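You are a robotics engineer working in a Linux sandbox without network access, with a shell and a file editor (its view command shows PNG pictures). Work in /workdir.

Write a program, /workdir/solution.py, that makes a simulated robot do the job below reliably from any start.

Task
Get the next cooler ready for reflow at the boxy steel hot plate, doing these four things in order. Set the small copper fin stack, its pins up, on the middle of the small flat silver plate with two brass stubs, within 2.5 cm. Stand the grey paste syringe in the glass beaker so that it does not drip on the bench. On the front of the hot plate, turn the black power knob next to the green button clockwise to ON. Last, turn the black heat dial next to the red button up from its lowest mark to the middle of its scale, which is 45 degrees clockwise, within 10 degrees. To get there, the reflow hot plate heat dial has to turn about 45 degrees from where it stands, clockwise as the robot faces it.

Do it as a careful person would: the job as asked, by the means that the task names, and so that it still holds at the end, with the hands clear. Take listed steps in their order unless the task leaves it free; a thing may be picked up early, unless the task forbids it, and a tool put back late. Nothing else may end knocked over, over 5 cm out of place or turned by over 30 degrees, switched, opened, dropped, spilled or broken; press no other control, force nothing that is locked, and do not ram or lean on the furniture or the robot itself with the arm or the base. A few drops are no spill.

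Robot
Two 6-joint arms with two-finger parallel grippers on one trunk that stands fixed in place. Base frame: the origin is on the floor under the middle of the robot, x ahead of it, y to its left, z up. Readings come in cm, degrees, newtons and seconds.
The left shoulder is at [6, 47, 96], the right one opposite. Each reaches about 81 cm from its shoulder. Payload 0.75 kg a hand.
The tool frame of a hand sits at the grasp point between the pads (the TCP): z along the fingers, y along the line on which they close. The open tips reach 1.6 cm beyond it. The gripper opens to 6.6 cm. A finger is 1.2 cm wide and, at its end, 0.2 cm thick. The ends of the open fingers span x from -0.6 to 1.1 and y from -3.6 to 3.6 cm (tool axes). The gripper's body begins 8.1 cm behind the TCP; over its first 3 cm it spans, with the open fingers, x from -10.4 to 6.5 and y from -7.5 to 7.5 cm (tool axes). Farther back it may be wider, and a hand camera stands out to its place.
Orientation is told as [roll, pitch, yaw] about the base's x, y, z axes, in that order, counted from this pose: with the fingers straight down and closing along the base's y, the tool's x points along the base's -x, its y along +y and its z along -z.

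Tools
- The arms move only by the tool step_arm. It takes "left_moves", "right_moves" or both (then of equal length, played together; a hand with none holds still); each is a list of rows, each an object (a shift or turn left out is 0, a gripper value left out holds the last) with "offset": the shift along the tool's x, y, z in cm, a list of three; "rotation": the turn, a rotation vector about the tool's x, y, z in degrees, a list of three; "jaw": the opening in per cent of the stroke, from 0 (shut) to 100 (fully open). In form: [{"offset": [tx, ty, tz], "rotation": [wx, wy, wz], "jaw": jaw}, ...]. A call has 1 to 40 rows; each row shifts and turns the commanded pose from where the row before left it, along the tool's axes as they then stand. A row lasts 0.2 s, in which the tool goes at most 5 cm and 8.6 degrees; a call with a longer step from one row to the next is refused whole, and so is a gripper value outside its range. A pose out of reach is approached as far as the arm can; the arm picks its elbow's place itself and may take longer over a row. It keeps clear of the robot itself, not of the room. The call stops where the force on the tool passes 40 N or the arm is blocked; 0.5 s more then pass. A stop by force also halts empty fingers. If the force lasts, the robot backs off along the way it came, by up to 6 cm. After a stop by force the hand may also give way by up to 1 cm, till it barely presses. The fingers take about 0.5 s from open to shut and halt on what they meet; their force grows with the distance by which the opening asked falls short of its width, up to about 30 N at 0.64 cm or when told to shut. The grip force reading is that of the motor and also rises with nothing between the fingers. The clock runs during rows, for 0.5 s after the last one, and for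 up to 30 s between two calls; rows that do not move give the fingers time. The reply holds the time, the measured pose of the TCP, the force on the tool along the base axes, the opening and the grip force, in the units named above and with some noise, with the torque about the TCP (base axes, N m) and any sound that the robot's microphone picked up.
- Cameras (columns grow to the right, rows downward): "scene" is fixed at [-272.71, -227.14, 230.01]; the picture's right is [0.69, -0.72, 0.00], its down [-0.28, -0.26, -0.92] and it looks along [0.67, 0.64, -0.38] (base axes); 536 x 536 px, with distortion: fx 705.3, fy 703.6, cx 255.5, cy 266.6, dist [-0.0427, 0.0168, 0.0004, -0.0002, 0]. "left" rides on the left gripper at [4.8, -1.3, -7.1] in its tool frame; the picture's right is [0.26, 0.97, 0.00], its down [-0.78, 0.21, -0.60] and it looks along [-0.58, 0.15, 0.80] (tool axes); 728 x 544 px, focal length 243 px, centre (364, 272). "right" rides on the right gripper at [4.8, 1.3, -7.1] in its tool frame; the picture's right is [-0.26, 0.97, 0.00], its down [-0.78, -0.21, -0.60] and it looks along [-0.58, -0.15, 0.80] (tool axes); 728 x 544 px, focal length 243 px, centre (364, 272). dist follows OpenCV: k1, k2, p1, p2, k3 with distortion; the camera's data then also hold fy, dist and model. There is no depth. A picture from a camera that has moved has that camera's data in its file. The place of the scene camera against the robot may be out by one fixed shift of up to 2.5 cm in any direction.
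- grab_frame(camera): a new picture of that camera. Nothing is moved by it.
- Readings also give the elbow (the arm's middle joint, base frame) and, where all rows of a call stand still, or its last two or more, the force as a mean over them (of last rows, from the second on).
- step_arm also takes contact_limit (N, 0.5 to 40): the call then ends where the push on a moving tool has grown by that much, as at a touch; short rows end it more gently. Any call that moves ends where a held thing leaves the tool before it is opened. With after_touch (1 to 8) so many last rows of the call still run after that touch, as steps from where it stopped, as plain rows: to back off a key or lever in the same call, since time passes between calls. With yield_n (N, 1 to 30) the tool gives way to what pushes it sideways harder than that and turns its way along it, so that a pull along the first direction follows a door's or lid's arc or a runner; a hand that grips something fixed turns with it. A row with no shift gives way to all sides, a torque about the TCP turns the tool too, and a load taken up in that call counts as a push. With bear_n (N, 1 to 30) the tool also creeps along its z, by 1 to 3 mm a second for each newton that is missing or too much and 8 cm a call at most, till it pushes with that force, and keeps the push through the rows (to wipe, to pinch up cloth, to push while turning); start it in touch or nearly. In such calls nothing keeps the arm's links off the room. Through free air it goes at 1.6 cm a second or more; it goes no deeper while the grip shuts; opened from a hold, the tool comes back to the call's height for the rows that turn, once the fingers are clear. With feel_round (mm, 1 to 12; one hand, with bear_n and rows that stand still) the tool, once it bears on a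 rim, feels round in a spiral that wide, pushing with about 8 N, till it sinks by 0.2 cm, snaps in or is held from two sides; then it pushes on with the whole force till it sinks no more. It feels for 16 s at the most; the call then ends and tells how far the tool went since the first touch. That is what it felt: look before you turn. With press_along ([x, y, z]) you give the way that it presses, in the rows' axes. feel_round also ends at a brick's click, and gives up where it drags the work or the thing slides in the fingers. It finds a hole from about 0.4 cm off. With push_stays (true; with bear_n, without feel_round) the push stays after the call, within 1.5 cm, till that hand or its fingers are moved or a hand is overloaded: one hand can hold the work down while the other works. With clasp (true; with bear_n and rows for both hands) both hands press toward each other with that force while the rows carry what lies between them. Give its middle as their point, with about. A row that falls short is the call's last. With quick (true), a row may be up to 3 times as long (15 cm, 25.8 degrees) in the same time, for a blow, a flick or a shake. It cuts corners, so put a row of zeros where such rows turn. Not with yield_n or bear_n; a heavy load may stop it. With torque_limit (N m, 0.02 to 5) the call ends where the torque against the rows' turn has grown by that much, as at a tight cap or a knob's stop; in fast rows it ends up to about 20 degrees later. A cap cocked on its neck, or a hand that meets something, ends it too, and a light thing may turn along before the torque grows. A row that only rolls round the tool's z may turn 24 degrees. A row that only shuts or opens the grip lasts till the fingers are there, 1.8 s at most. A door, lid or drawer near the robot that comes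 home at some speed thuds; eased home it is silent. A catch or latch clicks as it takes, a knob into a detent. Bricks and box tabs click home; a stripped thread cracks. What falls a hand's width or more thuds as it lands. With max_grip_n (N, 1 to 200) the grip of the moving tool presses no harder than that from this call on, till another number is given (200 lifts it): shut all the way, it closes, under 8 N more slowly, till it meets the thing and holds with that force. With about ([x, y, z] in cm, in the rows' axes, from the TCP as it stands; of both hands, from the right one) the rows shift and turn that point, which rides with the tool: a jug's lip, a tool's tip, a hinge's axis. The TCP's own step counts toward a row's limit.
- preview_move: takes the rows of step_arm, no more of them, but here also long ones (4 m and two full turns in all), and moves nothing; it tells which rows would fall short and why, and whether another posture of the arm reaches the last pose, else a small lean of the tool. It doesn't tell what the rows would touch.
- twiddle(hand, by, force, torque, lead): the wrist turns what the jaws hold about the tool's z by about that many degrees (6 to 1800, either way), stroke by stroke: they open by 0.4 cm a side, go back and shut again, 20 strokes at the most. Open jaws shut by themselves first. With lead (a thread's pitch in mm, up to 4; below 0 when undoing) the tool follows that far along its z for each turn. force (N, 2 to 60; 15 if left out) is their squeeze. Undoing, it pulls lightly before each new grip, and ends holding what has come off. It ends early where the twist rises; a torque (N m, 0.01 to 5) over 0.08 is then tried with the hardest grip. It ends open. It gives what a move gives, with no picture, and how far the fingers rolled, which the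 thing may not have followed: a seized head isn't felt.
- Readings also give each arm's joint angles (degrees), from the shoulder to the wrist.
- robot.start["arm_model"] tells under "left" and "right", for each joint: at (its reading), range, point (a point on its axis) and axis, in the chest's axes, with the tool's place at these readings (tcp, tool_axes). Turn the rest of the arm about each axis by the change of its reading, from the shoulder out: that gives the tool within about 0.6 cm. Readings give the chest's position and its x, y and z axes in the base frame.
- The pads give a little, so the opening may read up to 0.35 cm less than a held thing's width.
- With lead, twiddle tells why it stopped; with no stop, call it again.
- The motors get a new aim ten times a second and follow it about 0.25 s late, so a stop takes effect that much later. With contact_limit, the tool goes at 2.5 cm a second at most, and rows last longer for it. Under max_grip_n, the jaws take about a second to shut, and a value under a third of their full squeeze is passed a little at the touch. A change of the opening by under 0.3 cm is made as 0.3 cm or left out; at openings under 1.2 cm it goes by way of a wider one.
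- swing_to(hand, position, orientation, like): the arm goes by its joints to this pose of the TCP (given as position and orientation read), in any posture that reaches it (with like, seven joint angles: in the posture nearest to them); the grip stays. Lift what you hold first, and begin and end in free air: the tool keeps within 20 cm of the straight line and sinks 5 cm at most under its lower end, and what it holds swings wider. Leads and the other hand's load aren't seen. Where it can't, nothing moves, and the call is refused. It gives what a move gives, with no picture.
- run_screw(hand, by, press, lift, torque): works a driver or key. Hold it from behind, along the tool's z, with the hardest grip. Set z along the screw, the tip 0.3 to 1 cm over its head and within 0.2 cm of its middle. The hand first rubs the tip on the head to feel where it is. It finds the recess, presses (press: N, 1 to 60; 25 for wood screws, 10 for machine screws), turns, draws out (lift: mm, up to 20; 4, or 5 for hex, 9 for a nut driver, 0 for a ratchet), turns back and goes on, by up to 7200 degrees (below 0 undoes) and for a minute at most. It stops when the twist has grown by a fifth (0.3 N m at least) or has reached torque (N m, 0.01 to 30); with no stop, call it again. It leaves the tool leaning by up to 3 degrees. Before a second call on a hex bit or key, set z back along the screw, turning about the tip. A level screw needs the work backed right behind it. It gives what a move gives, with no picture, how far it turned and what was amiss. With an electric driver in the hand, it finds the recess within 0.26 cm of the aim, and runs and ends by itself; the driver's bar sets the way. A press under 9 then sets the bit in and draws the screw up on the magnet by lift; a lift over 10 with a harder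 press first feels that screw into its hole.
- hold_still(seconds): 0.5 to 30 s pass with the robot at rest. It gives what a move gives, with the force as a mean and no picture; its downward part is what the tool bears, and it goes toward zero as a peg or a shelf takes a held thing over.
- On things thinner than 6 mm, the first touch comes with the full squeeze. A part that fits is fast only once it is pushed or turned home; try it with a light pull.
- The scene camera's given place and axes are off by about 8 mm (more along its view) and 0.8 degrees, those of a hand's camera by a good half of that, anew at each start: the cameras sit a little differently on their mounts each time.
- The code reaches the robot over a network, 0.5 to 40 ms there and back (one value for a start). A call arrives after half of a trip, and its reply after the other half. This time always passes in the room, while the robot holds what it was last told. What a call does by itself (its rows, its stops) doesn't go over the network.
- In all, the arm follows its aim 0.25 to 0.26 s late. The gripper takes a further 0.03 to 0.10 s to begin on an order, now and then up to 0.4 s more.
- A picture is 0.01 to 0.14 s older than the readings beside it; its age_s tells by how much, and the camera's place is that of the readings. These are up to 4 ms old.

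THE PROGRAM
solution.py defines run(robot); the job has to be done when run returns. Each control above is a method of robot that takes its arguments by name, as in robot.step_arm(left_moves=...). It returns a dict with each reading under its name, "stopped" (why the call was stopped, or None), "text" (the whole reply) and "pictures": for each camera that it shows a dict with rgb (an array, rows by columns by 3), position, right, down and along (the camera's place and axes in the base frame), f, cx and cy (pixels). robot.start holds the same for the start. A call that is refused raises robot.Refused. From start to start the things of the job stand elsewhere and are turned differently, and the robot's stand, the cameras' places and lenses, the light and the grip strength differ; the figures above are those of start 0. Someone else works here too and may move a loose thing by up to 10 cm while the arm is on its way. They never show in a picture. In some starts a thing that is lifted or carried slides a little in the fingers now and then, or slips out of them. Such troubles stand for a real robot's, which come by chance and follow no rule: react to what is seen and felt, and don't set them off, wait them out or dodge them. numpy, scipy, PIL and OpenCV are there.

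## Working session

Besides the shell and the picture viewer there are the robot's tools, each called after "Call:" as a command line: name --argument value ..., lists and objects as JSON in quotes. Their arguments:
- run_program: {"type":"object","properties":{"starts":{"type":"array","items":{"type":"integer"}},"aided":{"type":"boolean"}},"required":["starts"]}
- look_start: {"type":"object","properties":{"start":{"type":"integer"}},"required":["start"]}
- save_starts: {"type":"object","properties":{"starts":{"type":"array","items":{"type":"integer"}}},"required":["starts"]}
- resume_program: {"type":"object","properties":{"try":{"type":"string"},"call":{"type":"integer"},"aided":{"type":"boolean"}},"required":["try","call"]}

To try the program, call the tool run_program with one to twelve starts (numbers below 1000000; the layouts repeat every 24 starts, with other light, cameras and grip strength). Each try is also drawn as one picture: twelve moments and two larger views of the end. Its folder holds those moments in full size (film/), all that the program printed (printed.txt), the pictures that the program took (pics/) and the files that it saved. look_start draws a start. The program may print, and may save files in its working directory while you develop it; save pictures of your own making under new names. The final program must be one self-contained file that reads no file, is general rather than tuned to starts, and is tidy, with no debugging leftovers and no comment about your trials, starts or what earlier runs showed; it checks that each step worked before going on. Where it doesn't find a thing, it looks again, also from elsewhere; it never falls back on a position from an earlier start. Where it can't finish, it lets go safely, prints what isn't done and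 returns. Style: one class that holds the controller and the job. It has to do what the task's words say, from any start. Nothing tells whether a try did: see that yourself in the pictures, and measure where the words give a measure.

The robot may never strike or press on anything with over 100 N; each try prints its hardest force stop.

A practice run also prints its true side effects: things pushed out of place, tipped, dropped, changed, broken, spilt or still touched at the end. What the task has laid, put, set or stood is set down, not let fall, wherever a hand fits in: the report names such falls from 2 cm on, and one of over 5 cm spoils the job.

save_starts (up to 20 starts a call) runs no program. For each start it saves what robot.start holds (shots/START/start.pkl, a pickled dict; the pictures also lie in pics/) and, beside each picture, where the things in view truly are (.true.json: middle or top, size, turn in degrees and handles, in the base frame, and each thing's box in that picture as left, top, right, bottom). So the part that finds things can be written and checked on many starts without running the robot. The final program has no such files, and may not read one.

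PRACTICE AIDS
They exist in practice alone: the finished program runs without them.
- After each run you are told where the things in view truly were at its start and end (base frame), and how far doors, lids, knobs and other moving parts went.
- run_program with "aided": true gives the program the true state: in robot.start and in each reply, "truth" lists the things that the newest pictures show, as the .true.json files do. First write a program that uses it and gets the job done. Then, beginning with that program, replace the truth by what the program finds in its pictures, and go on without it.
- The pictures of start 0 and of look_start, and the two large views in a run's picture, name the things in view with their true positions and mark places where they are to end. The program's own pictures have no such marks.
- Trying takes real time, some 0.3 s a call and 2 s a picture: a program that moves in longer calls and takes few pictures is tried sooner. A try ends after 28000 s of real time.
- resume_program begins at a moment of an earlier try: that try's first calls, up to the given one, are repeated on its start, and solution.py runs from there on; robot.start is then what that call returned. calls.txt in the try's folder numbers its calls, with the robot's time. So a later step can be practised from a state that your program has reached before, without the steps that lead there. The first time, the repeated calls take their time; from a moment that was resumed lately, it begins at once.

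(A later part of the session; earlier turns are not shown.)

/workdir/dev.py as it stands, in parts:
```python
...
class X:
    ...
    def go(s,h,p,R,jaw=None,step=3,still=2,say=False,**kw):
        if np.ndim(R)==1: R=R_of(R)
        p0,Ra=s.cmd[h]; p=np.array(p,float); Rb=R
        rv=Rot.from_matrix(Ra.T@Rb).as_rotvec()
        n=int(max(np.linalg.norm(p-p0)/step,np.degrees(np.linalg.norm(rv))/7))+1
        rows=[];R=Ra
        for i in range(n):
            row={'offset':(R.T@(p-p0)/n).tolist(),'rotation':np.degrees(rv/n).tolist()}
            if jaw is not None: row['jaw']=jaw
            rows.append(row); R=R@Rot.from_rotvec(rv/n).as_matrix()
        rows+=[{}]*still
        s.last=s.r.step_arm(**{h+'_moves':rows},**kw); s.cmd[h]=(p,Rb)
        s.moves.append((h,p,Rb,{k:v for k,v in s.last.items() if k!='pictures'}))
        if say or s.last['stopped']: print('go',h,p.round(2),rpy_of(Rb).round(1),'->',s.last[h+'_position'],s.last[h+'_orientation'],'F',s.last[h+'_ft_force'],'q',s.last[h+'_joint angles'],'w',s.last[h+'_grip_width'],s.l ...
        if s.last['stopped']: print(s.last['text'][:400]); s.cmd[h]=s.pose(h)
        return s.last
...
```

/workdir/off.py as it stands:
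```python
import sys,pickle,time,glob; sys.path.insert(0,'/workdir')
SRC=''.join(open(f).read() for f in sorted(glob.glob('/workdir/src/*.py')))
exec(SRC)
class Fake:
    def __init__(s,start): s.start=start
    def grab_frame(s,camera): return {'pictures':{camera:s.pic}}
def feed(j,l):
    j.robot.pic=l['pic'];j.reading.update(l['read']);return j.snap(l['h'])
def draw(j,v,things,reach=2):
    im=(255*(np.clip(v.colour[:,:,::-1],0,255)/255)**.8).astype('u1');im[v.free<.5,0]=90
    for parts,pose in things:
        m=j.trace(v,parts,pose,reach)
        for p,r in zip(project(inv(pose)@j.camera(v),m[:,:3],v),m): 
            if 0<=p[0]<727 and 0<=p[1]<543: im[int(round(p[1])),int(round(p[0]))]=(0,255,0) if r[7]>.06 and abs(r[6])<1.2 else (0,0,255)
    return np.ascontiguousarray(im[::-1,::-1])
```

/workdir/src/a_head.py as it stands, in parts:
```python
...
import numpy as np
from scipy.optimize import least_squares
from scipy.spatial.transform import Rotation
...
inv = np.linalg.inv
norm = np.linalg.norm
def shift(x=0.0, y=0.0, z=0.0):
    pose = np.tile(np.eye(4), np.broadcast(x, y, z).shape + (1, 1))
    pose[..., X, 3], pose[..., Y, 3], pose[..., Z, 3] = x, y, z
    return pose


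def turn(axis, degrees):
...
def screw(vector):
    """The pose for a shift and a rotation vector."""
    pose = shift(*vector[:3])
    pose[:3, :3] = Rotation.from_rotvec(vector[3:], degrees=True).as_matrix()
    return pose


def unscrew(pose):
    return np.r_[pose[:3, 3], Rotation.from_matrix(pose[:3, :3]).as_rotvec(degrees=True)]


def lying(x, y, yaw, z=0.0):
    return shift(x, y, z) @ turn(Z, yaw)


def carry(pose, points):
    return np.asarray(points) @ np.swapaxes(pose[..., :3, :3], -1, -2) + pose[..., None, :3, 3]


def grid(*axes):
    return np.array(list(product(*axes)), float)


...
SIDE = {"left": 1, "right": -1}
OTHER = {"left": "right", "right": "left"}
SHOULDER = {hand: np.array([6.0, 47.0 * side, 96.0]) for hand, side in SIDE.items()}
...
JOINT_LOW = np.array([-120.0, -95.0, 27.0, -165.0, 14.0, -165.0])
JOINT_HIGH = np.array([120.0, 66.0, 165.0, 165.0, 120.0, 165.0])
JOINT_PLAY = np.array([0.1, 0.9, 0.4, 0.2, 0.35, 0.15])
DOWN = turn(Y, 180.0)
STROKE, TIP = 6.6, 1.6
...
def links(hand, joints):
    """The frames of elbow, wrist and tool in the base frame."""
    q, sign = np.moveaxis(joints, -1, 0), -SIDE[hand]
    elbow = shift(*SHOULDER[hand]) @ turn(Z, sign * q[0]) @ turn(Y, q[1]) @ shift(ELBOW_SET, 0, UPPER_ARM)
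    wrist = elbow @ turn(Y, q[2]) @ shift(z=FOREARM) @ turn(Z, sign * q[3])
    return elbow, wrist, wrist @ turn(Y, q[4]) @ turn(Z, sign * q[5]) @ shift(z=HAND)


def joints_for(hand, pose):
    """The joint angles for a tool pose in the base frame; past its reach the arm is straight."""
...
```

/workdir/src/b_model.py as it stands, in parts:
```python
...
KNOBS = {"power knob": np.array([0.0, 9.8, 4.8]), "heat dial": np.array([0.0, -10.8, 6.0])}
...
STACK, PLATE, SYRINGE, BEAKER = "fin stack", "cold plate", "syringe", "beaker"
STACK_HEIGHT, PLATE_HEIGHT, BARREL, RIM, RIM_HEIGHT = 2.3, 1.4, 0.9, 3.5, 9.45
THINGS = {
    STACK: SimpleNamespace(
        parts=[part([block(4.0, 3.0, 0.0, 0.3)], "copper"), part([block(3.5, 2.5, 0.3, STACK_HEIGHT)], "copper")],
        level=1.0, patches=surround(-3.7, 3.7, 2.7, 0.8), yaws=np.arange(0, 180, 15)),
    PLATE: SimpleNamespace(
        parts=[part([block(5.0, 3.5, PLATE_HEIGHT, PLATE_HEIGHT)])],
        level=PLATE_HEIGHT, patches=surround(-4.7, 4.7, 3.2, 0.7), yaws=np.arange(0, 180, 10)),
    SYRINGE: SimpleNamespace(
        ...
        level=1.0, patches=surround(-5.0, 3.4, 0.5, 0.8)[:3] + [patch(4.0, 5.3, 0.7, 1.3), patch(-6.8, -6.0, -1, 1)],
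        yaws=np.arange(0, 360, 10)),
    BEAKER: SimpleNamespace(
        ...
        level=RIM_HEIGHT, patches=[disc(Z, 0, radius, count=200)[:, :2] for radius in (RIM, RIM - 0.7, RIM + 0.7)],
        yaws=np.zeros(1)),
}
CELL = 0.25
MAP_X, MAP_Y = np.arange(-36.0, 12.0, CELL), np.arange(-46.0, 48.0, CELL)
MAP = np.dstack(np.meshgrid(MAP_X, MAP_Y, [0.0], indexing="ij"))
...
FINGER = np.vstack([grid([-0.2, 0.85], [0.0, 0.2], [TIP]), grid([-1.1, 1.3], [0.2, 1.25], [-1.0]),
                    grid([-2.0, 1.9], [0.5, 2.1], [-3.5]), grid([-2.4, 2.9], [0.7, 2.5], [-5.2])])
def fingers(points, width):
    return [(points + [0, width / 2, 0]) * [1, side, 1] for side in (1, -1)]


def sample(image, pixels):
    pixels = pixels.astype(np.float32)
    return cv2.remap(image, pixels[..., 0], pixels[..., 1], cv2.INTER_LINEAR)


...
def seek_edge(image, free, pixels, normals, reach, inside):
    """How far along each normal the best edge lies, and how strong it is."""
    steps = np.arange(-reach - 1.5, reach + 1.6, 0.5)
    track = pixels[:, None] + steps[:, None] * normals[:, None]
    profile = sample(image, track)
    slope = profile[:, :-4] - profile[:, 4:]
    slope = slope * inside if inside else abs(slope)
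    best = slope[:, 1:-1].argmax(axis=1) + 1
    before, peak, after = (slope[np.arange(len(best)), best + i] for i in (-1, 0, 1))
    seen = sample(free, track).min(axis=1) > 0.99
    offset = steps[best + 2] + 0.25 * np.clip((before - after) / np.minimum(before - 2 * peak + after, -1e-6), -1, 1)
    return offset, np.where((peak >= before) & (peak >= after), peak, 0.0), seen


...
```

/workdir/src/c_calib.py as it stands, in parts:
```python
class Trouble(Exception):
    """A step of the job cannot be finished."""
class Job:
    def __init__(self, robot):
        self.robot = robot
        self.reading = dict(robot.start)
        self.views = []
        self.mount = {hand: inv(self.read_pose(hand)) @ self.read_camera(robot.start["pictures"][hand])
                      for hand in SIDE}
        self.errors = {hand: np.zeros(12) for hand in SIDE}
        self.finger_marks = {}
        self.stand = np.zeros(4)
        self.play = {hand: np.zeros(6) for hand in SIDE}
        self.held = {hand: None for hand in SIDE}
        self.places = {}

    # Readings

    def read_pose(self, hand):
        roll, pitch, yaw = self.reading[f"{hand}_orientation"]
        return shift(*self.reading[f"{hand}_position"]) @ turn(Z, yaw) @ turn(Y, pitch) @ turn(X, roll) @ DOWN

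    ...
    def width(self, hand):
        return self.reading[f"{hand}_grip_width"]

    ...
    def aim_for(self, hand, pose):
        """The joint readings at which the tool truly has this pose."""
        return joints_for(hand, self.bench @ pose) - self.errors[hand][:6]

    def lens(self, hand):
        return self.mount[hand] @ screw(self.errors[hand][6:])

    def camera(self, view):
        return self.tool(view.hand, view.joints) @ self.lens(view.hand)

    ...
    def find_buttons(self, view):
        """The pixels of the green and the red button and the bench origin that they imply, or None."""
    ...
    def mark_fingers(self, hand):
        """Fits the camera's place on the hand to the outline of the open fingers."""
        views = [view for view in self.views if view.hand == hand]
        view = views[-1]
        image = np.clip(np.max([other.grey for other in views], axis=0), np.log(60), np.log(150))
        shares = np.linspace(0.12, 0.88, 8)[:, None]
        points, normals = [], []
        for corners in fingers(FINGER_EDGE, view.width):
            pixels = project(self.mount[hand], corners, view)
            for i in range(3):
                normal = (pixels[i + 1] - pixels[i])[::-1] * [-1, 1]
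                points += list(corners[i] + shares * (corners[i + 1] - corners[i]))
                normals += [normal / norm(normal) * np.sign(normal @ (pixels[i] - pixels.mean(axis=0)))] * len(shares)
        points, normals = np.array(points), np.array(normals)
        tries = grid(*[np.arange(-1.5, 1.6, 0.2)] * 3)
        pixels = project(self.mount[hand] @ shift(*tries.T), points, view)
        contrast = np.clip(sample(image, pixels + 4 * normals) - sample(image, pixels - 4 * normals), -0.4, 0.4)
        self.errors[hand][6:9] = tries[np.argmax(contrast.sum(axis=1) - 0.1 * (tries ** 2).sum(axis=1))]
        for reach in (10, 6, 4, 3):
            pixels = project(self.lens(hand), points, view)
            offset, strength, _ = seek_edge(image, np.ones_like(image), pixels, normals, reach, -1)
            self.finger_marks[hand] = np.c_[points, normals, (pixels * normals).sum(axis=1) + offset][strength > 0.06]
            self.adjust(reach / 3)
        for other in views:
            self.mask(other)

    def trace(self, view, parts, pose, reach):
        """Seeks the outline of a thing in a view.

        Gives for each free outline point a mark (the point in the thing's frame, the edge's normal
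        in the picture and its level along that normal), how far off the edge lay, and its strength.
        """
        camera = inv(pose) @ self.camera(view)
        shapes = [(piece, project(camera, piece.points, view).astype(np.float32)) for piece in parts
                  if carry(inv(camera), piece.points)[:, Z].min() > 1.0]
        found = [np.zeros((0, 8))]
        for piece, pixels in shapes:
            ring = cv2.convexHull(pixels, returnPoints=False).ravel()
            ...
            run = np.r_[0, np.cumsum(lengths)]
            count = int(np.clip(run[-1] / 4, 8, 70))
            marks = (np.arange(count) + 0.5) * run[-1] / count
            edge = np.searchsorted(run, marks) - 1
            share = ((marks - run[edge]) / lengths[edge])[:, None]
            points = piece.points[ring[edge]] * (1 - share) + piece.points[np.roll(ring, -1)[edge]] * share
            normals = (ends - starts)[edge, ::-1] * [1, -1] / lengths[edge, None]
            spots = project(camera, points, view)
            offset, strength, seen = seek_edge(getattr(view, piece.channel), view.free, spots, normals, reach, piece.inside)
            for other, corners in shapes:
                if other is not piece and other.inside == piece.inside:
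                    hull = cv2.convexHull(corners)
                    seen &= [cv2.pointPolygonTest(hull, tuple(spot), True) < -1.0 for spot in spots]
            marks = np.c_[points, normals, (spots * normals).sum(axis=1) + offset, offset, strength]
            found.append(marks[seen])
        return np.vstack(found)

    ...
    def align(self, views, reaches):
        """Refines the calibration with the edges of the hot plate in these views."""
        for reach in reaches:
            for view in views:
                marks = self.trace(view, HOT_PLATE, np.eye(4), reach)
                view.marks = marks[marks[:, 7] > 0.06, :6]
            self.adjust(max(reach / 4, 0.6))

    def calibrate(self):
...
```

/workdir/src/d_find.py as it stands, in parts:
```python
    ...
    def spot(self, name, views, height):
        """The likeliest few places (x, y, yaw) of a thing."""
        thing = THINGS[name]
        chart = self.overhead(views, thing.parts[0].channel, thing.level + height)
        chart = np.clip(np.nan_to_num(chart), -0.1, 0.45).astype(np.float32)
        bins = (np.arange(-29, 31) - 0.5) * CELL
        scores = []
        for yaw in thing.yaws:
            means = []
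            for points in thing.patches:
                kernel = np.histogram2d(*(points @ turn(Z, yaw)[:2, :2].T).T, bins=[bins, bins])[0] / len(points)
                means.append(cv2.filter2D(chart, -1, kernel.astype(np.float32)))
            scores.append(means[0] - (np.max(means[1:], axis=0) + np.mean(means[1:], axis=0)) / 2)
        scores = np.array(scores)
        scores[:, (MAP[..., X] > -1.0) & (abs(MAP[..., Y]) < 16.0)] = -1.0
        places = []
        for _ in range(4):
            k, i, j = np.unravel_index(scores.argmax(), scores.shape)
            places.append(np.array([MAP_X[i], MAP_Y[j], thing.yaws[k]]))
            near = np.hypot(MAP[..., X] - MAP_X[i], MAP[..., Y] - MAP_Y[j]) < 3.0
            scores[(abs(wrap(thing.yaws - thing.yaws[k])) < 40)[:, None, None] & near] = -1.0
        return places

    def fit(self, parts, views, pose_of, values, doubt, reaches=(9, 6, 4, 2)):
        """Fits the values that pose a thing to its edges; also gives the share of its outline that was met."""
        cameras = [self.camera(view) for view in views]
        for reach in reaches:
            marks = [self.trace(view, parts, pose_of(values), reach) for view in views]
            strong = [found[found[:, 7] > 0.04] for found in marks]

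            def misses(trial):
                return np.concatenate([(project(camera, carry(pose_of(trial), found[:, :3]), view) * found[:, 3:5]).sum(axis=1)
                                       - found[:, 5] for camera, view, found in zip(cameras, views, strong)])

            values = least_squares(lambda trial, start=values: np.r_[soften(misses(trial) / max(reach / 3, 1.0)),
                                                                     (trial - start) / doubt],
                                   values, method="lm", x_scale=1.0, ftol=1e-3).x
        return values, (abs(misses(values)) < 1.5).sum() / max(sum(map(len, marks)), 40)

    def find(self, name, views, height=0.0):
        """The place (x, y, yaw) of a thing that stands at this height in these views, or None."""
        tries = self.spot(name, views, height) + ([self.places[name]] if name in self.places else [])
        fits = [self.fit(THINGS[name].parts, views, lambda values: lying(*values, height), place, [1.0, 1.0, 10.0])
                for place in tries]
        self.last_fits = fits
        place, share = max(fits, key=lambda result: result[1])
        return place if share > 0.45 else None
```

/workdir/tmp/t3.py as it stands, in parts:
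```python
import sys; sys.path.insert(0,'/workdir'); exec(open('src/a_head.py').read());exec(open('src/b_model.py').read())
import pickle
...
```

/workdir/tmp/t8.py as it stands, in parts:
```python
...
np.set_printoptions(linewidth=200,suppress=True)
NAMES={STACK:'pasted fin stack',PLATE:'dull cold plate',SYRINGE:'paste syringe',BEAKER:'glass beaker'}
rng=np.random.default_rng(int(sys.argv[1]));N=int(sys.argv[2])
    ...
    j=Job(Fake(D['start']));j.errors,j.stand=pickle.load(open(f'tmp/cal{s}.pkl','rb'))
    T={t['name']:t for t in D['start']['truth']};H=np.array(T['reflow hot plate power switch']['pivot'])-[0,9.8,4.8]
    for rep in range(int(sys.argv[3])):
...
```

```bash
cd /workdir; python - <<'EOF'
s=open('src/d_find.py').read()
s=s.replace('''        chart = np.clip(np.nan_to_num(chart), -0.1, 0.45).astype(np.float32)
        bins = (np.arange(-29, 31) - 0.5) * CELL
''','''        spectrum = fft.rfft2(np.clip(np.nan_to_num(chart), -0.1, 0.45).astype(np.float32))
''')
s=s.replace('''                kernel = np.histogram2d(*(points @ turn(Z, yaw)[:2, :2].T).T, bins=[bins, bins])[0] / len(points)
                means.append(cv2.filter2D(chart, -1, kernel.astype(np.float32)))
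''','''                kernel = np.zeros(chart.shape, np.float32)
                np.add.at(kernel, tuple(np.rint(-turn(Z, yaw)[:2, :2] @ points.T / CELL).astype(int)), 1 / len(points))
                means.append(fft.irfft2(spectrum * fft.rfft2(kernel)))
''')
s=s.replace('''        return values, (abs(misses(values)) < 1.5).sum() / max(sum(map(len, marks)), 40)
''','''        seen = sum((found[:, 7] >= 0).sum() for found in marks)
        return values, (abs(misses(values)) < 1.5).sum() / max(seen, 0.75 * max(map(len, marks)), 20)
''')
s=s.replace("share > 0.45","share > THINGS[name].proof")
open('src/d_find.py','w').write(s)
s=open('src/a_head.py').read()
s=s.replace("from scipy.optimize","from scipy import fft\nfrom scipy.optimize")
open('src/a_head.py','w').write(s)
s=open('src/b_model.py').read()
s=s.replace("np.arange(-46.0, 48.0, CELL)","np.arange(-48.0, 48.0, CELL)")
s=s.replace("yaws=np.arange(0, 180, 15))","yaws=np.arange(0, 180, 15), proof=0.5)").replace("yaws=np.arange(0, 180, 10))","yaws=np.arange(0, 180, 10), proof=0.62)").replace("yaws=np.arange(0, 360, 10))","yaws=np.arange(0, 360, 10), proof=0.62)").replace("yaws=np.zeros(1))","yaws=np.zeros(1), proof=0.48)")
s=s.replace('''    return offset, np.where((peak >= before) & (peak >= after), peak, 0.0), seen''','''    return offset, np.where(seen, np.maximum(peak, 0.0) * (peak >= np.maximum(before, after)), -1.0)''')
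s=s.replace("and how strong it is.","and how strong it is (-1 where it is hidden).")
s=s.replace('''def sample(image''','''def shell(xs, ys, zs):
    """Points about 1.6 cm apart on the faces of a box."""
    points = grid(*(np.linspace(low, high, int((high - low) / 1.8) + 2) for low, high in (xs, ys, zs)))
    return points[((points == points.min(axis=0)) | (points == points.max(axis=0))).any(axis=1)]


FINGER_SKIN = np.vstack([FINGER[:12] + share * (FINGER[4:] - FINGER[:12]) for share in (0.0, 0.33, 0.67)]
                        + [FINGER[12:], grid([-1.8, 2.0], [0.7, 2.5], [-6.8])])
BODY = np.vstack([shell((-1.5, 1.5), (-7.5, 7.5), (-9.3, -7.6)), shell((-3.6, 3.2), (-3.5, 3.5), (-13.0, -8.5)),
                  shell((-11.3, -6.3), (-2.3, 2.3), (-14.3, -9.3)), shell((4.0, 6.5), (-2.5, 2.5), (-9.5, -7.2))])


def box_distance(points, pose, half):
    beyond = abs(carry(inv(pose), points) - [0, 0, half[Z]]) - half
    return norm(np.maximum(beyond, 0), axis=-1) + np.minimum(beyond.max(axis=-1), 0)


def pointing(azimuth, tilt, roll=0.0):
    """The tool turned so that it points by tilt from straight down toward azimuth, its camera underneath."""
    return turn(Z, azimuth) @ turn(Y, -np.asarray(tilt)) @ DOWN @ turn(Z, roll)


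def sample(image''')
open('src/b_model.py','w').write(s)
s=open('src/c_calib.py').read()
s=s.replace("offset, strength, _ = seek_edge","offset, strength = seek_edge").replace("offset, strength, seen = seek_edge","offset, strength = seek_edge")
s=s.replace('''            for other, corners in shapes:
''','''            outer = np.ones(count, bool)
            for other, corners in shapes:
''').replace("seen &= [","outer &= [").replace("found.append(marks[seen])","found.append(marks[outer])")
s=s.replace("Gives for each free outline point","Gives for each outline point")
s=s.replace('''        self.places = {}
''','''        self.places = {}
        self.slack = 4.0
''')
open('src/c_calib.py','w').write(s)
EOF
cat > src/e_move.py <<'EOF'
    # Clearance

    def distance(self, points, ignore=()):
        """How far points in the bench frame are from the nearest obstacle."""
        boxes = [(shift(13.5), (13.5, 15.0, 6.4)), (shift(14.1), (12.0, 13.0, 7.5)), (shift(17.0, 4.0, 34.0), (9.0, 12.0, 10.0)),
                 (shift(22.0, 60.0), (16.0, 24.0, 20.0)), (inv(self.bench) @ shift(-11.0), (30.0, 70.0, 46.5)),
                 (shift(-0.5, -0.6, 3.5), (0.5, 4.1, 1.3))]
        boxes += [(shift(*(pivot + [-1.35, 0, -1.7])), (1.35, 1.7, 1.7)) for name, pivot in KNOBS.items() if name not in ignore]
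        boxes += [(lying(*self.places[name]), half) for name, half in BULK.items() if name in self.places and name not in ignore]
        gaps = [box_distance(points, pose, np.array(half)) for pose, half in boxes]
        if "bench" not in ignore:
            gaps.append(points[..., Z] - (0.0 if BEAKER in self.places else RIM_HEIGHT))
        if BEAKER in self.places:
            aside = norm(points[..., :2] - self.places[BEAKER][:2], axis=-1) - RIM
            above = points[..., Z] - self.beaker_top
            gaps.append(np.hypot(abs(aside), np.maximum(points[..., Z] - RIM_HEIGHT, 0)) - 0.15 if BEAKER in ignore else
                        np.hypot(np.maximum(aside, 0), np.maximum(above, 0)) + np.minimum(np.maximum(aside, above), 0) - 0.5)
        return np.min(gaps, axis=0) - self.slack

    def clearance(self, hand, joints, width=STROKE, load=None, ignore=()):
        """The least gap of arm, hand and load at each set of joint readings, less what their place is in doubt."""
        elbow, wrist, tool = (inv(self.bench) @ frame for frame in links(hand, joints + self.errors[hand][:6]))
        skin = np.vstack(fingers(FINGER_SKIN, width) + [BODY] + ([] if load is None else [load]))
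        gaps = self.distance(carry(tool, skin), ignore) - np.clip(-0.1 * skin[:, Z], 0.0, 0.8)
        arm = np.concatenate([carry(wrist, grid([0], [0], np.arange(-30, 1, 3))), carry(tool, grid([0], [0], [-17, -14]))], axis=-2)
        return np.minimum(gaps.min(axis=-1), self.distance(arm, ignore).min(axis=-1) - 5.0)

    def rate(self, hand, poses, width=STROKE, load=None, ignore=(), wanted=1.5):
        """A cost for each pose that grows near the joints' limits and near obstacles, and is infinite beyond."""
        joints = self.aim_for(hand, poses)
        room = np.minimum(joints - JOINT_LOW, JOINT_HIGH - joints).min(axis=-1)
        cost = np.full(room.shape, np.inf)
        reached = np.flatnonzero(room > 0)
        for start in range(0, len(reached), 400):
            some = reached[start:start + 400]
            gap = self.clearance(hand, joints[some], width, load, ignore)
            cost[some] = np.where(gap > 0, 3 * np.maximum(1 - gap / wanted, 0) ** 2 + 3 * np.maximum(1 - room[some] / 20, 0) ** 2, np.inf)
        return cost

    # Moving

    def step(self, hand, rows, **limits):
        self.reading.update(self.robot.step_arm(**{f"{hand}_moves": rows}, **limits))
        return not self.reading["stopped"]

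    def drive(self, hand, path, pace=2.5, **limits):
        """Takes the arm through a list of joint readings, taking up the play of its joints. False if it was stopped."""
        start = self.joints(hand)
        loose = JOINT_PLAY * [1, norm((self.read_pose(hand)[:3, 3] - SHOULDER[hand])[:2]) / 50.0, 1, 1, 1, 1]
        play = self.play[hand]
        aims = [start + play]
        for change, joints in zip(np.diff([start, *path], axis=0), path):
            play = np.clip(play + 3.0 * change, -loose, loose)
            probe = links(hand, np.linspace(aims[-1], joints + play, 9))[2]
            hops = abs(np.array([unscrew(hop) for hop in inv(probe[:-1]) @ probe[1:]]))
            count = int(8 * max(norm(hops[:, :3], axis=1).max() / pace, norm(hops[:, 3:], axis=1).max() / (2.2 * pace))) + 1
            aims += list(np.linspace(aims[-1], joints + play, count + 1)[1:])
        poses = links(hand, np.array(aims))[2]
        rows = [{"offset": hop[:3].tolist(), "rotation": hop[3:].tolist()} for hop in map(unscrew, inv(poses[:-1]) @ poses[1:])]
        if all(self.step(hand, rows[i:i + 40], **limits) for i in range(0, len(rows), 40)):
            self.play[hand] = np.clip(aims[-1] - self.joints(hand), -loose, loose)
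            return True
        self.play[hand] = np.zeros(6)
        return False

    def settle(self, hand, pose, within=0.15, **limits):
        """Corrects the tool's pose till it reads right. False if it was stopped."""
        for _ in range(8):
            miss = unscrew(inv(pose) @ self.tool(hand))
            if norm(miss[:3]) < within and norm(miss[3:]) < 6 * within:
                break
            if not self.drive(hand, [self.aim_for(hand, pose)], **limits):
                return False
        return True

    def slide(self, hand, pose, stride=1.5, within=0.15, **limits):
        """Moves the tool straight to a pose, correcting it after each stride. False if it was stopped."""
        start = self.tool(hand)
        way = unscrew(inv(start) @ pose)
        count = int(max(norm(way[:3]), norm(way[3:]) / 5) / stride) + 1
        return (all(self.drive(hand, [self.aim_for(hand, start @ screw(way * i / count))], 1.2, **limits) for i in range(1, count + 1))
                and self.settle(hand, pose, within, **limits))

    def route(self, hand, goal, ignore=()):
        """The best way from here to some joint readings, over raised points if need be, and its least gap."""
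        def raised(joints):
            pose = self.tool(hand, joints)
            options = [self.aim_for(hand, shift(z=rise) @ pose) for rise in (3.0, 8.0)]
            options += [joints - [0, lean, bend, 0, 0, 0] for lean, bend in ((7, -3), (15, -8), (28, -18))]
            return [[]] + [[option] for option in options if (option > JOINT_LOW - 3).all() and (option < JOINT_HIGH + 3).all()]

        start, load = self.joints(hand), self.held[hand]
        wanted = 3.0 if load is None else 1.8
        gaps = {}
        best = None
        for first, last in product(raised(start), raised(goal)):
            path = [start, *first, *last, goal]
            for a, b in zip(path, path[1:]):
                if (key := (a.tobytes(), b.tobytes())) not in gaps:
                    joints = np.linspace(a, b, int(abs(b - a).max() / 3) + 4)
                    places = self.tool(hand, joints)[:, :3, 3]
                    gaps[key] = self.clearance(hand, joints, self.width(hand), load, ignore), places
            gap, places = (np.concatenate(values) for values in zip(*(gaps[a.tobytes(), b.tobytes()] for a, b in zip(path, path[1:]))))
            hops = np.r_[0, norm(np.diff(places, axis=0), axis=1)]
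            needed = np.minimum(wanted, np.minimum(gap[0] + 0.3 * np.cumsum(hops), gap[-1] + 0.3 * (hops.sum() - np.cumsum(hops))))
            short = np.maximum(needed - gap, 0).max()
            cost = hops.sum() + 60 * short + 2 * len(path) + (0 if load is None else 2 * places[:, Z].max())
            if best is None or cost < best[0]:
                best = cost, path[1:], short
        return best[1:]

    def travel(self, hand, pose, ignore=()):
        """Takes the tool to a pose through free air, after sending the other arm out of the way."""
        self.park(OTHER[hand])
        self.go(hand, self.aim_for(hand, pose), ignore)

    def go(self, hand, goal, ignore=()):
        for _ in range(3):
            path, _ = self.route(hand, goal, ignore)
            if self.drive(hand, path, 3.2 if self.held[hand] is None else 1.6):
                return
        raise Trouble(f"the {hand} arm is blocked")

    def park(self, hand):
        home = joints_for(hand, shift(28.0, SHOULDER[hand][Y], 117.0) @ DOWN)
        if abs(self.joints(hand) - home).max() > 6:
            self.go(hand, home)

    def grip(self, hand, width, **limits):
        self.step(hand, [{"jaw": 100.0 * min(width / STROKE, 1.0)}, {}], **limits)

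    # Looking

    def glance(self, hand):
        self.step(hand, [{}])
        return self.snap(hand)

    def get_bearings(self):
        """Finds the hot plate, and calibrates both arms on it."""
        for hand in SIDE:
            self.drive(hand, [joints_for(hand, shift(28.0, SHOULDER[hand][Y], 117.0) @ DOWN)], 3.2)
        for azimuth, hand in product((20.0, -10.0, 50.0), SIDE):
            side = SIDE[hand]
            self.drive(hand, [joints_for(hand, shift(30.0, 24.0 * side, 116.0) @ pointing(-azimuth * side, 40.0))], 3.2)
            found = self.find_buttons(self.glance(hand))
            if found:
                self.stand[:3] = found[1]
                break
        else:
            raise Trouble("the hot plate is nowhere to be seen")
        azimuth, tilt, roll, away = grid(np.arange(-60, 61, 10), (22, 36, 50), (-30, 0, 30), (24, 30, 36)).T
        poses = shift(-2.0, 0.0, 3.0) @ pointing(azimuth, tilt, roll) @ shift(z=-away)
        for hand in (hand, OTHER[hand]):
            options = np.flatnonzero(self.rate(hand, poses) < 1.0)
            joints = self.aim_for(hand, poses[options])
            chosen = [norm(joints - joints.mean(axis=0), axis=1).argmin()]
            for _ in range(4):
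                chosen.append(norm((joints[:, None] - joints[chosen]) * [2, 2, 1, 1, 1, 0.5], axis=2).min(axis=1).argmax())
            for index in chosen[:1] + sorted(chosen[1:], key=lambda index: joints[index, 5]):
                self.travel(hand, poses[options[index]])
                self.glance(hand)
        self.calibrate()
        self.slack = 0.0

    def vantage(self, target, away, hands=SIDE, tilt=10.0, unlike=()):
        """A hand and a pose from which it looks at a point from about that far, unlike some earlier views."""
        azimuth, tilts, roll, back = grid(np.arange(-90, 91, 15), (0, 15, 30, 45, 60), (0,), (away, away + 5, away + 11, away + 20)).T
        poses = shift(*target) @ pointing(azimuth, tilts, roll) @ shift(-2.0, 0.0, -back)
        options = []
        for hand in hands:
            cost = self.rate(hand, poses, self.width(hand), self.held[hand], wanted=4.0) + abs(tilts - tilt) / 25 + (back - away) / 6
            cost += abs(self.aim_for(hand, poses) - self.joints(hand)).max(axis=1) / 60
            for view in unlike:
                cost += 4 * np.exp(-norm((poses @ self.lens(hand))[:, :3, 3] - self.camera(view)[:3, 3], axis=1) / 10)
            options.append((cost.min(), hand, poses[cost.argmin()]))
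        cost, hand, pose = min(options, key=lambda option: option[0])
        if not np.isfinite(cost):
            raise Trouble("no camera can be brought to look there")
        return hand, pose

    def look(self, target, away, **wishes):
        hand, pose = self.vantage(target, away, **wishes)
        self.travel(hand, pose)
        view = self.glance(hand)
        self.align([view], (5, 2))
        return view

    def survey(self):
        views = []
        for y in (-18.0, -4.0, 16.0):
            views.append(self.look((-17.0, y, 0.0), 27.0, unlike=views))
        return views

EOF
python - <<'EOF'
s=open('/workdir/src/b_model.py').read()
s=s.replace("CELL = 0.25","BULK = {STACK: (4.0, 3.0, STACK_HEIGHT / 2), PLATE: (5.5, 3.5, PLATE_HEIGHT / 2), SYRINGE: (5.3, 1.2, BARREL)}\nCELL = 0.25")
open('/workdir/src/b_model.py','w').write(s)
s=open('/workdir/src/c_calib.py').read()
s=s.replace("        self.slack = 4.0\n","        self.beaker_top = RIM_HEIGHT\n        self.slack = 4.0\n")
open('/workdir/src/c_calib.py','w').write(s)
EOF
cat > devjob.py <<'EOF'
import sys,pickle,time,glob,os
exec(''.join(open(f).read() for f in sorted(glob.glob('/workdir/src/*.py'))))
np.set_printoptions(linewidth=200,suppress=True,precision=2)
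NAMES={STACK:'pasted fin stack',PLATE:'dull cold plate',SYRINGE:'paste syringe',BEAKER:'glass beaker'}
class Dev(Job):
    def __init__(s,robot,state=None):
        s.f=open('log.txt','w');s.pics=[];s.truth={};s.n=0;s.t0=time.time()
        if state:
            s.__dict__.update(pickle.load(open(state,'rb')));s.robot=robot;s.reading.update(robot.start);s.views=[SimpleNamespace(**v) for v in s.views]
        else: super().__init__(robot)
        s.eat(robot.start)
    def eat(s,r):
        for t in r.get('truth') or []: s.truth[t['name']]=t
    def log(s,*a): print(s.n,*a,file=s.f,flush=True)
    def say(s,*a): s.log('##',*a);print(*a)
    def true(s,name):
        t=s.truth.get(NAMES[name]);k=s.truth.get('reflow hot plate power switch')
        if not t or not k: return np.full(3,np.nan)
        c=np.array(t['centre'])-np.array(k['pivot'])+[0,9.8,4.8]
        if name==PLATE: c[:2]-=.9*np.array([np.cos(np.radians(t['yaw'])),np.sin(np.radians(t['yaw']))])
        return np.r_[c[:2],t['yaw']]
    def step(s,hand,rows,**k):
        ok=super().step(hand,rows,**k);s.n+=1;s.eat(s.reading);T=s.tool(hand)
        s.log(hand,len(rows),k or '','p',T[:3,3],'z',T[:3,2],'q',s.joints(hand).round(1),'F',s.reading[hand+'_ft_force'],'w',s.width(hand),s.reading[hand+'_finger_force'],'t',s.reading['clock'],'' if ok else s.reading['stopped'],*[l for l in s.reading['text'].split('\n') if 'sound' in l.lower()])
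        return ok
    def snap(s,hand):
        rb=s.robot;r=rb.grab_frame(camera=hand);s.n+=1;s.eat(r)
        s.robot=SimpleNamespace(grab_frame=lambda camera:r);v=super().snap(hand);s.robot=rb;v.n=s.n
        s.pics.append(dict(n=s.n,h=hand,pic={k:x for k,x in r['pictures'][hand].items() if k!='rgb'},jpg=cv2.imencode('.png',np.asarray(r['pictures'][hand]['rgb']))[1],read={k:x for k,x in s.reading.items() if k not in('pictures','truth')},truth=dict(s.truth),load=s.held[hand],errors={h:e.copy() for h,e in s.errors.items()},stand=s.stand.copy(),places=dict(s.places)))
        s.log('snap',hand);return v
    def find(s,name,views,height=0.):
        p=super().find(name,views,height)
        s.log('find',name,[v.n for v in views],p,'true',s.true(name),[round(float(x[1]),2) for x in s.last_fits]);return p
    def route(s,hand,goal,ignore=()):
        r=super().route(hand,goal,ignore);s.log('route',len(r[0]),'short',round(r[1],2));return r
    def state(s,name='state.pkl'):
        d={k:v for k,v in s.__dict__.items() if k not in('robot','f','pics','t0')};d['reading']={k:v for k,v in s.reading.items() if k!='pictures'}
        d['views']=[{k:getattr(v,k) for k in('hand','joints','marks','focal','centre','n')} for v in s.views]
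        pickle.dump(d,open(name,'wb'));s.say('state',name,'at call',s.n)
    def save(s):
        pickle.dump(dict(pics=s.pics,mount=s.mount,errors=s.errors,stand=s.stand),open('pics.pkl','wb'));s.say('real %.0f s, cpu %.0f, calls %d'%(time.time()-s.t0,time.process_time(),s.n))
EOF
cat > solution.py <<'EOF'
exec(open('/workdir/devjob.py').read())
def run(robot):
    j=Dev(robot)
    try:
        j.get_bearings()
        j.say(j.stand,j.errors)
        V=j.survey()
        for n in THINGS:
            p=j.find(n,V)
            if p is not None: j.places[n]=p
            j.say(n,p,j.true(n),np.array([x[1] for x in j.last_fits]))
        j.state()
    finally: j.save()
EOF
python tmp/t8.py 1 2 1
```

```text
5 [33 36] fin stack 0.2s [-0.08  0.19 -0.92] share 0.86 false 0.26
5 [33 36] cold plate 0.3s [-0.09  0.02 -0.27] share 0.99 false 0.20
5 [33 36] syringe 0.4s [0. 0. 0.] share 0.00 false 0.70
5 [33 36] beaker 0.1s [-0.01 -0.06  0.  ] share 0.42 false 0.50
7 [ 2 67] fin stack 0.2s [ 0.27  0.13 -8.85] share 0.28 false 0.43
7 [ 2 67] cold plate 0.2s [-0.12 -0.04  0.62] share 0.99 false 0.19
7 [ 2 67] syringe 0.4s [0. 0. 0.] share 0.00 false 0.50
7 [ 2 67] beaker 0.1s [0. 0. 0.] share 0.00 false 0.33
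13 [68 58] fin stack 0.2s [ 0.13  0.05 -0.91] share 0.98 false 0.18
13 [68 58] cold plate 0.2s [ 0.08  0.17 -0.6 ] share 0.91 false 0.39
13 [68 58] syringe 0.4s [-0.07  0.01  0.47] share 0.36 false 0.34
13 [68 58] beaker 0.1s [ 0.04  0.2  -0.  ] share 0.25 false 0.26
```

Call:
run_program --starts '[5,0,8]' --aided true

```text
start 5: the program ran to its end; ended at 77 s after 46 calls; force stops 0; side effects: none; picture: runs/007_start5/film.png
truly, at the start (base frame, cm): pasted fin stack middle [47.8, -6.9, 86.1], turned 97.0 degrees; dull cold plate middle [48.7, 16.9, 85.7], turned 161.0 degrees; paste syringe middle [34.7, 4.1, 85.9], turned -118.0 degrees; glass beaker middle [33.9, -8.7, 89.7], turned -59.0 degrees; reflow hot plate power switch middle [56.8, 4.8, 89.8], turned to 0.0 degrees (shut 0.0, open 90.0); reflow hot plate heat dial middle [56.8, -15.8, 91.0], turned to 0.0 degrees (shut 0.0, open 90.0); reflow hot plate stop button middle [57.3, -8.4, 89.8], slid to -0.0 (shut 0.0, open 0.4); reflow hot plate start button middle [57.3, -2.8, 89.8], slid to -0.0 (shut 0.0, open 0.4); contact thermometer middle [50.8, -28.6, 86.2], turned 70.0 degrees
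truly, at the end (base frame, cm): pasted fin stack middle [47.8, -6.9, 86.1], turned 97.0 degrees; dull cold plate middle [48.7, 16.9, 85.7], turned 161.0 degrees; paste syringe middle [34.7, 4.1, 85.9], turned -118.0 degrees; glass beaker middle [33.9, -8.7, 89.7], turned -59.0 degrees; reflow hot plate power switch middle [56.8, 4.8, 89.8], turned to 0.0 degrees (shut 0.0, open 90.0); reflow hot plate heat dial middle [56.8, -15.8, 91.0], turned to 0.0 degrees (shut 0.0, open 90.0); reflow hot plate start button middle [57.3, -2.8, 89.8], slid to -0.0 (shut 0.0, open 0.4); reflow hot plate stop button middle [57.3, -8.4, 89.8], slid to -0.0 (shut 0.0, open 0.4); contact thermometer middle [50.8, -28.6, 86.2], turned 70.0 degrees; fume extractor filter door middle [63.2, 49.5, 100.6], turned to 0.0 degrees (shut 0.0, open 110.0); new filter cartridge middle [45.0, 52.0, 87.0], turned -87.0 degrees
truly, parts that move: reflow hot plate power switch turns from 0 (shut) to 90 (open) degrees: 0 at the start, 0 to 0 on the way, 0 at the end; reflow hot plate heat dial turns from 0 (shut) to 90 (open) degrees: 0 at the start, 0 to 0 on the way, 0 at the end; reflow hot plate stop button slides from 0 (shut) to 4 (open) mm: -0 at the start, -0 to -0 on the way, -0 at the end; reflow hot plate start button slides from 0 (shut) to 4 (open) mm: -0 at the start, -0 to -0 on the way, -0 at the end; fume extractor filter door turns from 0 (shut) to 110 (open) degrees: 0 at the start, 0 to 0 on the way, 0 at the end; fume extractor power switch turns from 0 (shut) to 90 (open) degrees: 0 at the start, 0 to 0 on the way, 0 at the end
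[57.78 -4.73 84.72  0.5 ] {'left': array([ 0.35,  0.27,  0.25, -1.72,  0.93,  1.29, -0.3 ,  0.46,  0.69,  0.04,  0.43,  0.17]), 'right': array([ 1.21,  0.16,  0.28, -2.3 , -1.08,  0.74, -0.19, -0.09,  0.82,  0.34, -0.42,  0.41])}
fin stack [-10.2   -2.01  96.09] [-10.1  -1.9  97. ] [0.74 0.26 0.18 0.3 ]
cold plate [ -8.48  21.67 159.79] [ -8.35  21.61 161.  ] [0.86 0.86 0.11 0.14]
syringe None [ -23.2    9.1 -118. ] [0.42 0.24 0.45 0.53]
beaker [-23.97  -3.77  -3.16] [-24.   -3.7 -59. ] [0.87 0.34 0.23 0.27]
state state.pkl at call 46
real 76 s, cpu 21, calls 46

start 0: the program ran to its end; ended at 79 s after 46 calls; force stops 0; side effects: none; picture: runs/007_start0/film.png
truly, at the start (base frame, cm): pasted fin stack middle [64.3, -15.5, 86.1], turned -70.0 degrees; dull cold plate middle [60.7, 8.8, 85.7], turned 129.0 degrees; paste syringe middle [50.8, -8.1, 85.9], turned -162.0 degrees; glass beaker middle [45.6, -28.1, 89.7], turned 90.0 degrees; force stand middle [-138.1, -27.8, 97.5], turned -90.0 degrees; reflow hot plate power switch middle [66.8, -5.2, 89.8], turned to 0.0 degrees (shut 0.0, open 90.0); reflow hot plate heat dial middle [66.8, -25.8, 91.0], turned to 0.0 degrees (shut 0.0, open 90.0)
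truly, at the end (base frame, cm): pasted fin stack middle [64.3, -15.5, 86.1], turned -70.0 degrees; dull cold plate middle [60.7, 8.8, 85.7], turned 129.0 degrees; paste syringe middle [50.8, -8.1, 85.9], turned -162.0 degrees; glass beaker middle [45.6, -28.1, 89.7], turned 90.0 degrees; force stand middle [-138.1, -27.8, 97.5], turned -90.0 degrees; reflow hot plate power switch middle [66.8, -5.2, 89.8], turned to 0.0 degrees (shut 0.0, open 90.0); reflow hot plate heat dial middle [66.8, -25.8, 91.0], turned to 0.0 degrees (shut 0.0, open 90.0); reflow hot plate start button middle [67.3, -12.8, 89.8], slid to -0.0 (shut 0.0, open 0.4); new filter cartridge middle [55.0, 42.0, 87.0], turned -87.0 degrees; fume extractor filter door middle [73.2, 39.5, 100.6], turned to 0.0 degrees (shut 0.0, open 110.0); reflow hot plate stop button middle [67.3, -18.4, 89.8], slid to -0.0 (shut 0.0, open 0.4); contact thermometer middle [60.9, -38.6, 86.2], turned 70.0 degrees
truly, parts that move: reflow hot plate power switch turns from 0 (shut) to 90 (open) degrees: 0 at the start, 0 to 0 on the way, 0 at the end; reflow hot plate heat dial turns from 0 (shut) to 90 (open) degrees: 0 at the start, 0 to 0 on the way, 0 at the end; reflow hot plate start button slides from 0 (shut) to 4 (open) mm: -0 at the start, -0 to -0 on the way, -0 at the end; reflow hot plate stop button slides from 0 (shut) to 4 (open) mm: -0 at the start, -0 to -0 on the way, -0 at the end; fume extractor filter door turns from 0 (shut) to 110 (open) degrees: 0 at the start, 0 to 0 on the way, 0 at the end
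[ 68.42 -14.94  84.73   0.29] {'left': array([ 0.75,  0.74, -0.85, -2.43, -0.38, -1.09, -0.19, -0.2 ,  1.33,  0.39, -0.27, -0.11]), 'right': array([ 0.46,  0.4 , -0.25, -1.39, -1.04, -0.34,  0.67, -0.21,  0.34, -0.04,  0.23, -0.03])}
fin stack [ -3.73  -0.6  109.46] [ -3.6  -0.5 -70. ] [0.25 0.63 0.25 0.28]
cold plate [ -6.68  23.18 128.83] [ -6.63  23.1  129.  ] [0.93 0.18 0.12 0.2 ]
syringe [-17.18   6.92 197.6 ] [ -17.1    6.9 -162. ] [0.93 0.61 0.65 0.49]
beaker [-22.43 -12.92  -0.49] [-22.3 -13.1  90. ] [0.87 0.38 0.36 0.32]
state state.pkl at call 46
real 75 s, cpu 19, calls 46

start 8: the program crashed; ended at 27 s after 20 calls; force stops 0; side effects: none; picture: runs/007_start8/film.png
truly, at the start (base frame, cm): pasted fin stack middle [54.9, 33.4, 86.1], turned 0.0 degrees; dull cold plate middle [55.1, 44.6, 85.7], turned 166.0 degrees; paste syringe middle [44.9, 36.5, 85.9], turned 79.0 degrees; glass beaker middle [39.3, 19.5, 89.7], turned 175.0 degrees; force stand middle [-143.1, 17.2, 97.5], turned -90.0 degrees; reflow hot plate power switch middle [61.8, 39.8, 89.8], turned to 0.0 degrees (shut 0.0, open 90.0); reflow hot plate heat dial middle [61.8, 19.2, 91.0], turned to 0.0 degrees (shut 0.0, open 90.0); hand brush middle [47.0, -72.0, 88.9], turned -85.0 degrees; reflow hot plate start button middle [62.3, 32.2, 89.8], slid to -0.0 (shut 0.0, open 0.4); reflow hot plate stop button middle [62.3, 26.6, 89.8], slid to -0.0 (shut 0.0, open 0.4)
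truly, at the end (base frame, cm): pasted fin stack middle [54.9, 33.4, 86.1], turned 0.0 degrees; dull cold plate middle [55.1, 44.6, 85.7], turned 166.0 degrees; paste syringe middle [44.9, 36.5, 85.9], turned 79.0 degrees; glass beaker middle [39.3, 19.5, 89.7], turned 175.0 degrees; force stand middle [-143.1, 17.2, 97.5], turned -90.0 degrees; reflow hot plate power switch middle [61.8, 39.8, 89.8], turned to 0.0 degrees (shut 0.0, open 90.0); reflow hot plate heat dial middle [61.8, 19.2, 91.0], turned to 0.0 degrees (shut 0.0, open 90.0); contact thermometer middle [56.8, 6.4, 86.2], turned 70.0 degrees; reflow hot plate stop button middle [62.3, 26.6, 89.8], slid to -0.0 (shut 0.0, open 0.4); reflow hot plate start button middle [62.3, 32.2, 89.8], slid to -0.0 (shut 0.0, open 0.4); hand brush middle [47.0, -72.0, 88.9], turned -85.0 degrees; sponge middle [75.0, -2.0, 86.6]
truly, parts that move: reflow hot plate power switch turns from 0 (shut) to 90 (open) degrees: 0 at the start, 0 to 0 on the way, 0 at the end; reflow hot plate heat dial turns from 0 (shut) to 90 (open) degrees: 0 at the start, 0 to 0 on the way, 0 at the end; reflow hot plate start button slides from 0 (shut) to 4 (open) mm: -0 at the start, -0 to -0 on the way, -0 at the end; reflow hot plate stop button slides from 0 (shut) to 4 (open) mm: -0 at the start, -0 to -0 on the way, -0 at the end
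<string>:661: RuntimeWarning: Mean of empty slice.
  ret = um.true_divide(
real 28 s, cpu 6, calls 20
Traceback (most recent call last):
  File "solution.py", line 5, in run
    j.get_bearings()
    ~~~~~~~~~~~~~~^^
  File "<string>", line 661, in get_bearings
ValueError: attempt to get argmin of an empty sequence
```

```bash
cd /workdir; cat >> off.py <<'EOF'
np.set_printoptions(linewidth=200,suppress=True,precision=2)
NAMES={STACK:'pasted fin stack',PLATE:'dull cold plate',SYRINGE:'paste syringe',BEAKER:'glass beaker'}
def load(run,ns=None,final=True):
    D=pickle.load(open(glob.glob(f'/workdir/runs/{run}*/pics.pkl')[0],'rb'));j=Job.__new__(Job)
    j.__dict__.update(robot=Fake(None),reading={},views=[],mount=D['mount'],errors=D['errors'],stand=D['stand'],held={h:None for h in SIDE},places={},finger_marks={},beaker_top=RIM_HEIGHT,slack=0.,hands=list(SIDE),play={h:np.zeros(6) for h in SIDE});V={}
    for l in D['pics']:
        if ns is not None and l['n'] not in ns: continue
        l['pic']['rgb']=cv2.imdecode(l['jpg'],1);j.held[l['h']]=l['load'];v=feed(j,l);v.n=l['n'];v.truth=l['truth'];v.places=l['places'];V[v.n]=v;j.held[l['h']]=None
    return j,V
def true(v,name):
    t=v.truth.get(NAMES[name]);k=v.truth.get('reflow hot plate power switch')
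    c=np.array(t['centre'])-np.array(k['pivot'])+[0,9.8,4.8]
    if name==PLATE: c[:2]-=.9*np.array([np.cos(np.radians(t['yaw'])),np.sin(np.radians(t['yaw']))])
    return np.r_[c[:2],t['yaw']]
def tile(ims,cols,out='/workdir/tmp/a.png',scale=1.):
    ims=list(ims)
    while len(ims)%cols: ims.append(ims[0]*0)
    cv2.imwrite(out,cv2.resize(np.vstack([np.hstack(ims[i:i+cols]) for i in range(0,len(ims),cols)]),None,fx=scale,fy=scale,interpolation=cv2.INTER_AREA))
def label(im,t): cv2.putText(im,str(t),(5,22),0,.7,(0,255,255),2);return im
EOF
cat > tmp/t10.py <<'EOF'
exec(open('/workdir/off.py').read())
j,V=load('007_start5')
tile([label(draw(j,v,[(HOT_PLATE,np.eye(4))]+[(THINGS[n].parts,lying(*true(V[max(V)],n))) for n in THINGS]),k) for k,v in list(V.items())[-6:]],3,scale=.9)
E=[]
for s in range(24):
    d=pickle.load(open(f'shots/{s}/start.pkl','rb'));j=Job(Fake(d))
    for h in SIDE:
        j.robot.pic=d['pictures'][h];j.snap(h);j.mark_fingers(h);E.append(j.errors[h][6:])
print(np.mean(E,0),np.std(E,0));print(np.array(E)[:,2])
EOF
python tmp/t10.py; cut -c1-220 runs/007_start5/log.txt | tail -32
```

```text
[ 0.01  0.03  0.06  0.01  0.02 -0.04] [0.26 0.3  0.5  0.07 0.11 0.23]
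[ 1.26  0.31  0.55 -0.57 -0.43 -1.19 -0.87 -0.73  0.48  0.44  0.64  0.75 -0.26 -0.35  0.2  -0.09  0.   -0.38  0.5   0.69 -0.24  0.59  0.46  0.09  0.23 -0.05  0.44  0.72 -0.1  -0.15 -0.68  0.24  0.29
  0.23  0.16  0.11 -0.1  -0.65 -0.51  0.29 -0.52 -0.09  0.17  0.2  -0.37  0.92 -0.36  0.54]
31 right 12  p [-29.63   0.42  25.66] z [ 0.77 -0.   -0.64] q [ 84.1  12.4  77.1 -50.   86.1  55.1] F [2.1, 19.5, 5.7] w 6.6 0.0 t 50.4 
32 right 1  p [-29.67   0.37  25.67] z [ 0.77 -0.   -0.64] q [ 84.3  12.2  77.4 -50.4  86.1  55.4] F [0.8, 13.7, 0.6] w 6.6 0.1 t 51.1 
33 snap right
33 route 1 short 0.0
34 right 11  p [-19.3    6.28  18.64] z [ 0.72 -0.27 -0.64] q [ 73.6  46.1  34.7 -50.8  98.9 115.1] F [-8.2, -29.0, -7.2] w 6.6 0.0 t 54.4 
35 right 1  p [-19.28   6.32  18.66] z [ 0.72 -0.27 -0.64] q [ 73.6  46.3  34.3 -50.8  99.  115.3] F [-8.6, -29.4, -8.4] w 6.6 0.1 t 55.1 
36 snap right
36 ## [57.78 -4.73 84.72  0.5 ] {'left': array([ 0.35,  0.27,  0.25, -1.72,  0.93,  1.29, -0.3 ,  0.46,  0.69,  0.04,  0.43,  0.17]), 'right': array([ 1.21,  0.16,  0.28, -2.3 , -1.08,  0.74, -0.19, -0.09,  0.82,  0.34, 
36 route 1 short 0.0
37 right 8  p [-21.46 -15.44  26.57] z [ 0.22 -0.12 -0.97] q [ 47.    6.7  72.3 -12.2  97.9  75.5] F [11.6, 14.0, 8.9] w 6.6 0.0 t 61.8 
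38 right 1  p [-21.51 -15.52  26.52] z [ 0.22 -0.12 -0.97] q [ 46.8   6.6  72.5 -11.9  98.   75.3] F [12.8, 14.4, 9.1] w 6.6 0.0 t 62.5 
39 snap right
39 route 1 short 0.0
40 right 11  p [-29.73 -42.57  32.09] z [ 0.01 -0.02 -1.  ] q [ -1.6 -22.4  91.1   1.2 111.5  -1.4] F [10.7, 0.5, 9.3] w 6.6 0.0 t 67.2 
40 route 1 short 0.0
41 left 19  p [-16.76   7.63  23.97] z [ 0.   -0.49 -0.87] q [ 44.3  28.8  47.7  22.2  80.9 -45.1] F [-15.4, 15.7, -8.8] w 6.6 0.1 t 72.0 
42 left 1  p [-16.69   7.52  23.95] z [ 0.   -0.49 -0.87] q [ 44.3  29.1  47.3  22.2  80.9 -45.1] F [-15.1, 15.4, -8.9] w 6.6 0.0 t 72.7 
43 snap left
43 route 1 short 0.0
44 left 5  p [-16.82  20.7   25.91] z [-0.01 -0.25 -0.97] q [ 36.4  17.   58.8  13.8  94.3 -52.5] F [15.8, -12.3, 8.5] w 6.6 0.2 t 76.1 
45 left 1  p [-16.87  20.75  25.88] z [-0.01 -0.25 -0.97] q [ 36.4  16.9  58.9  13.7  94.5 -52.5] F [15.6, -13.4, 7.3] w 6.6 0.1 t 76.8 
46 snap left
46 find fin stack [39, 43, 46] [-10.2   -2.01  96.09] true [-10.1  -1.9  97. ] [0.74, 0.26, 0.18, 0.3]
46 ## fin stack [-10.2   -2.01  96.09] [-10.1  -1.9  97. ] [0.74 0.26 0.18 0.3 ]
46 find cold plate [39, 43, 46] [ -8.48  21.67 159.79] true [ -8.35  21.61 161.  ] [0.86, 0.86, 0.11, 0.14]
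46 ## cold plate [ -8.48  21.67 159.79] [ -8.35  21.61 161.  ] [0.86 0.86 0.11 0.14]
46 find syringe [39, 43, 46] None true [ -23.2    9.1 -118. ] [0.42, 0.24, 0.45, 0.53]
46 ## syringe None [ -23.2    9.1 -118. ] [0.42 0.24 0.45 0.53]
46 find beaker [39, 43, 46] [-23.97  -3.77  -3.16] true [-24.   -3.7 -59. ] [0.87, 0.34, 0.23, 0.27]
46 ## beaker [-23.97  -3.77  -3.16] [-24.   -3.7 -59. ] [0.87 0.34 0.23 0.27]
46 ## state state.pkl at call 46
46 ## real 76 s, cpu 21, calls 46
```

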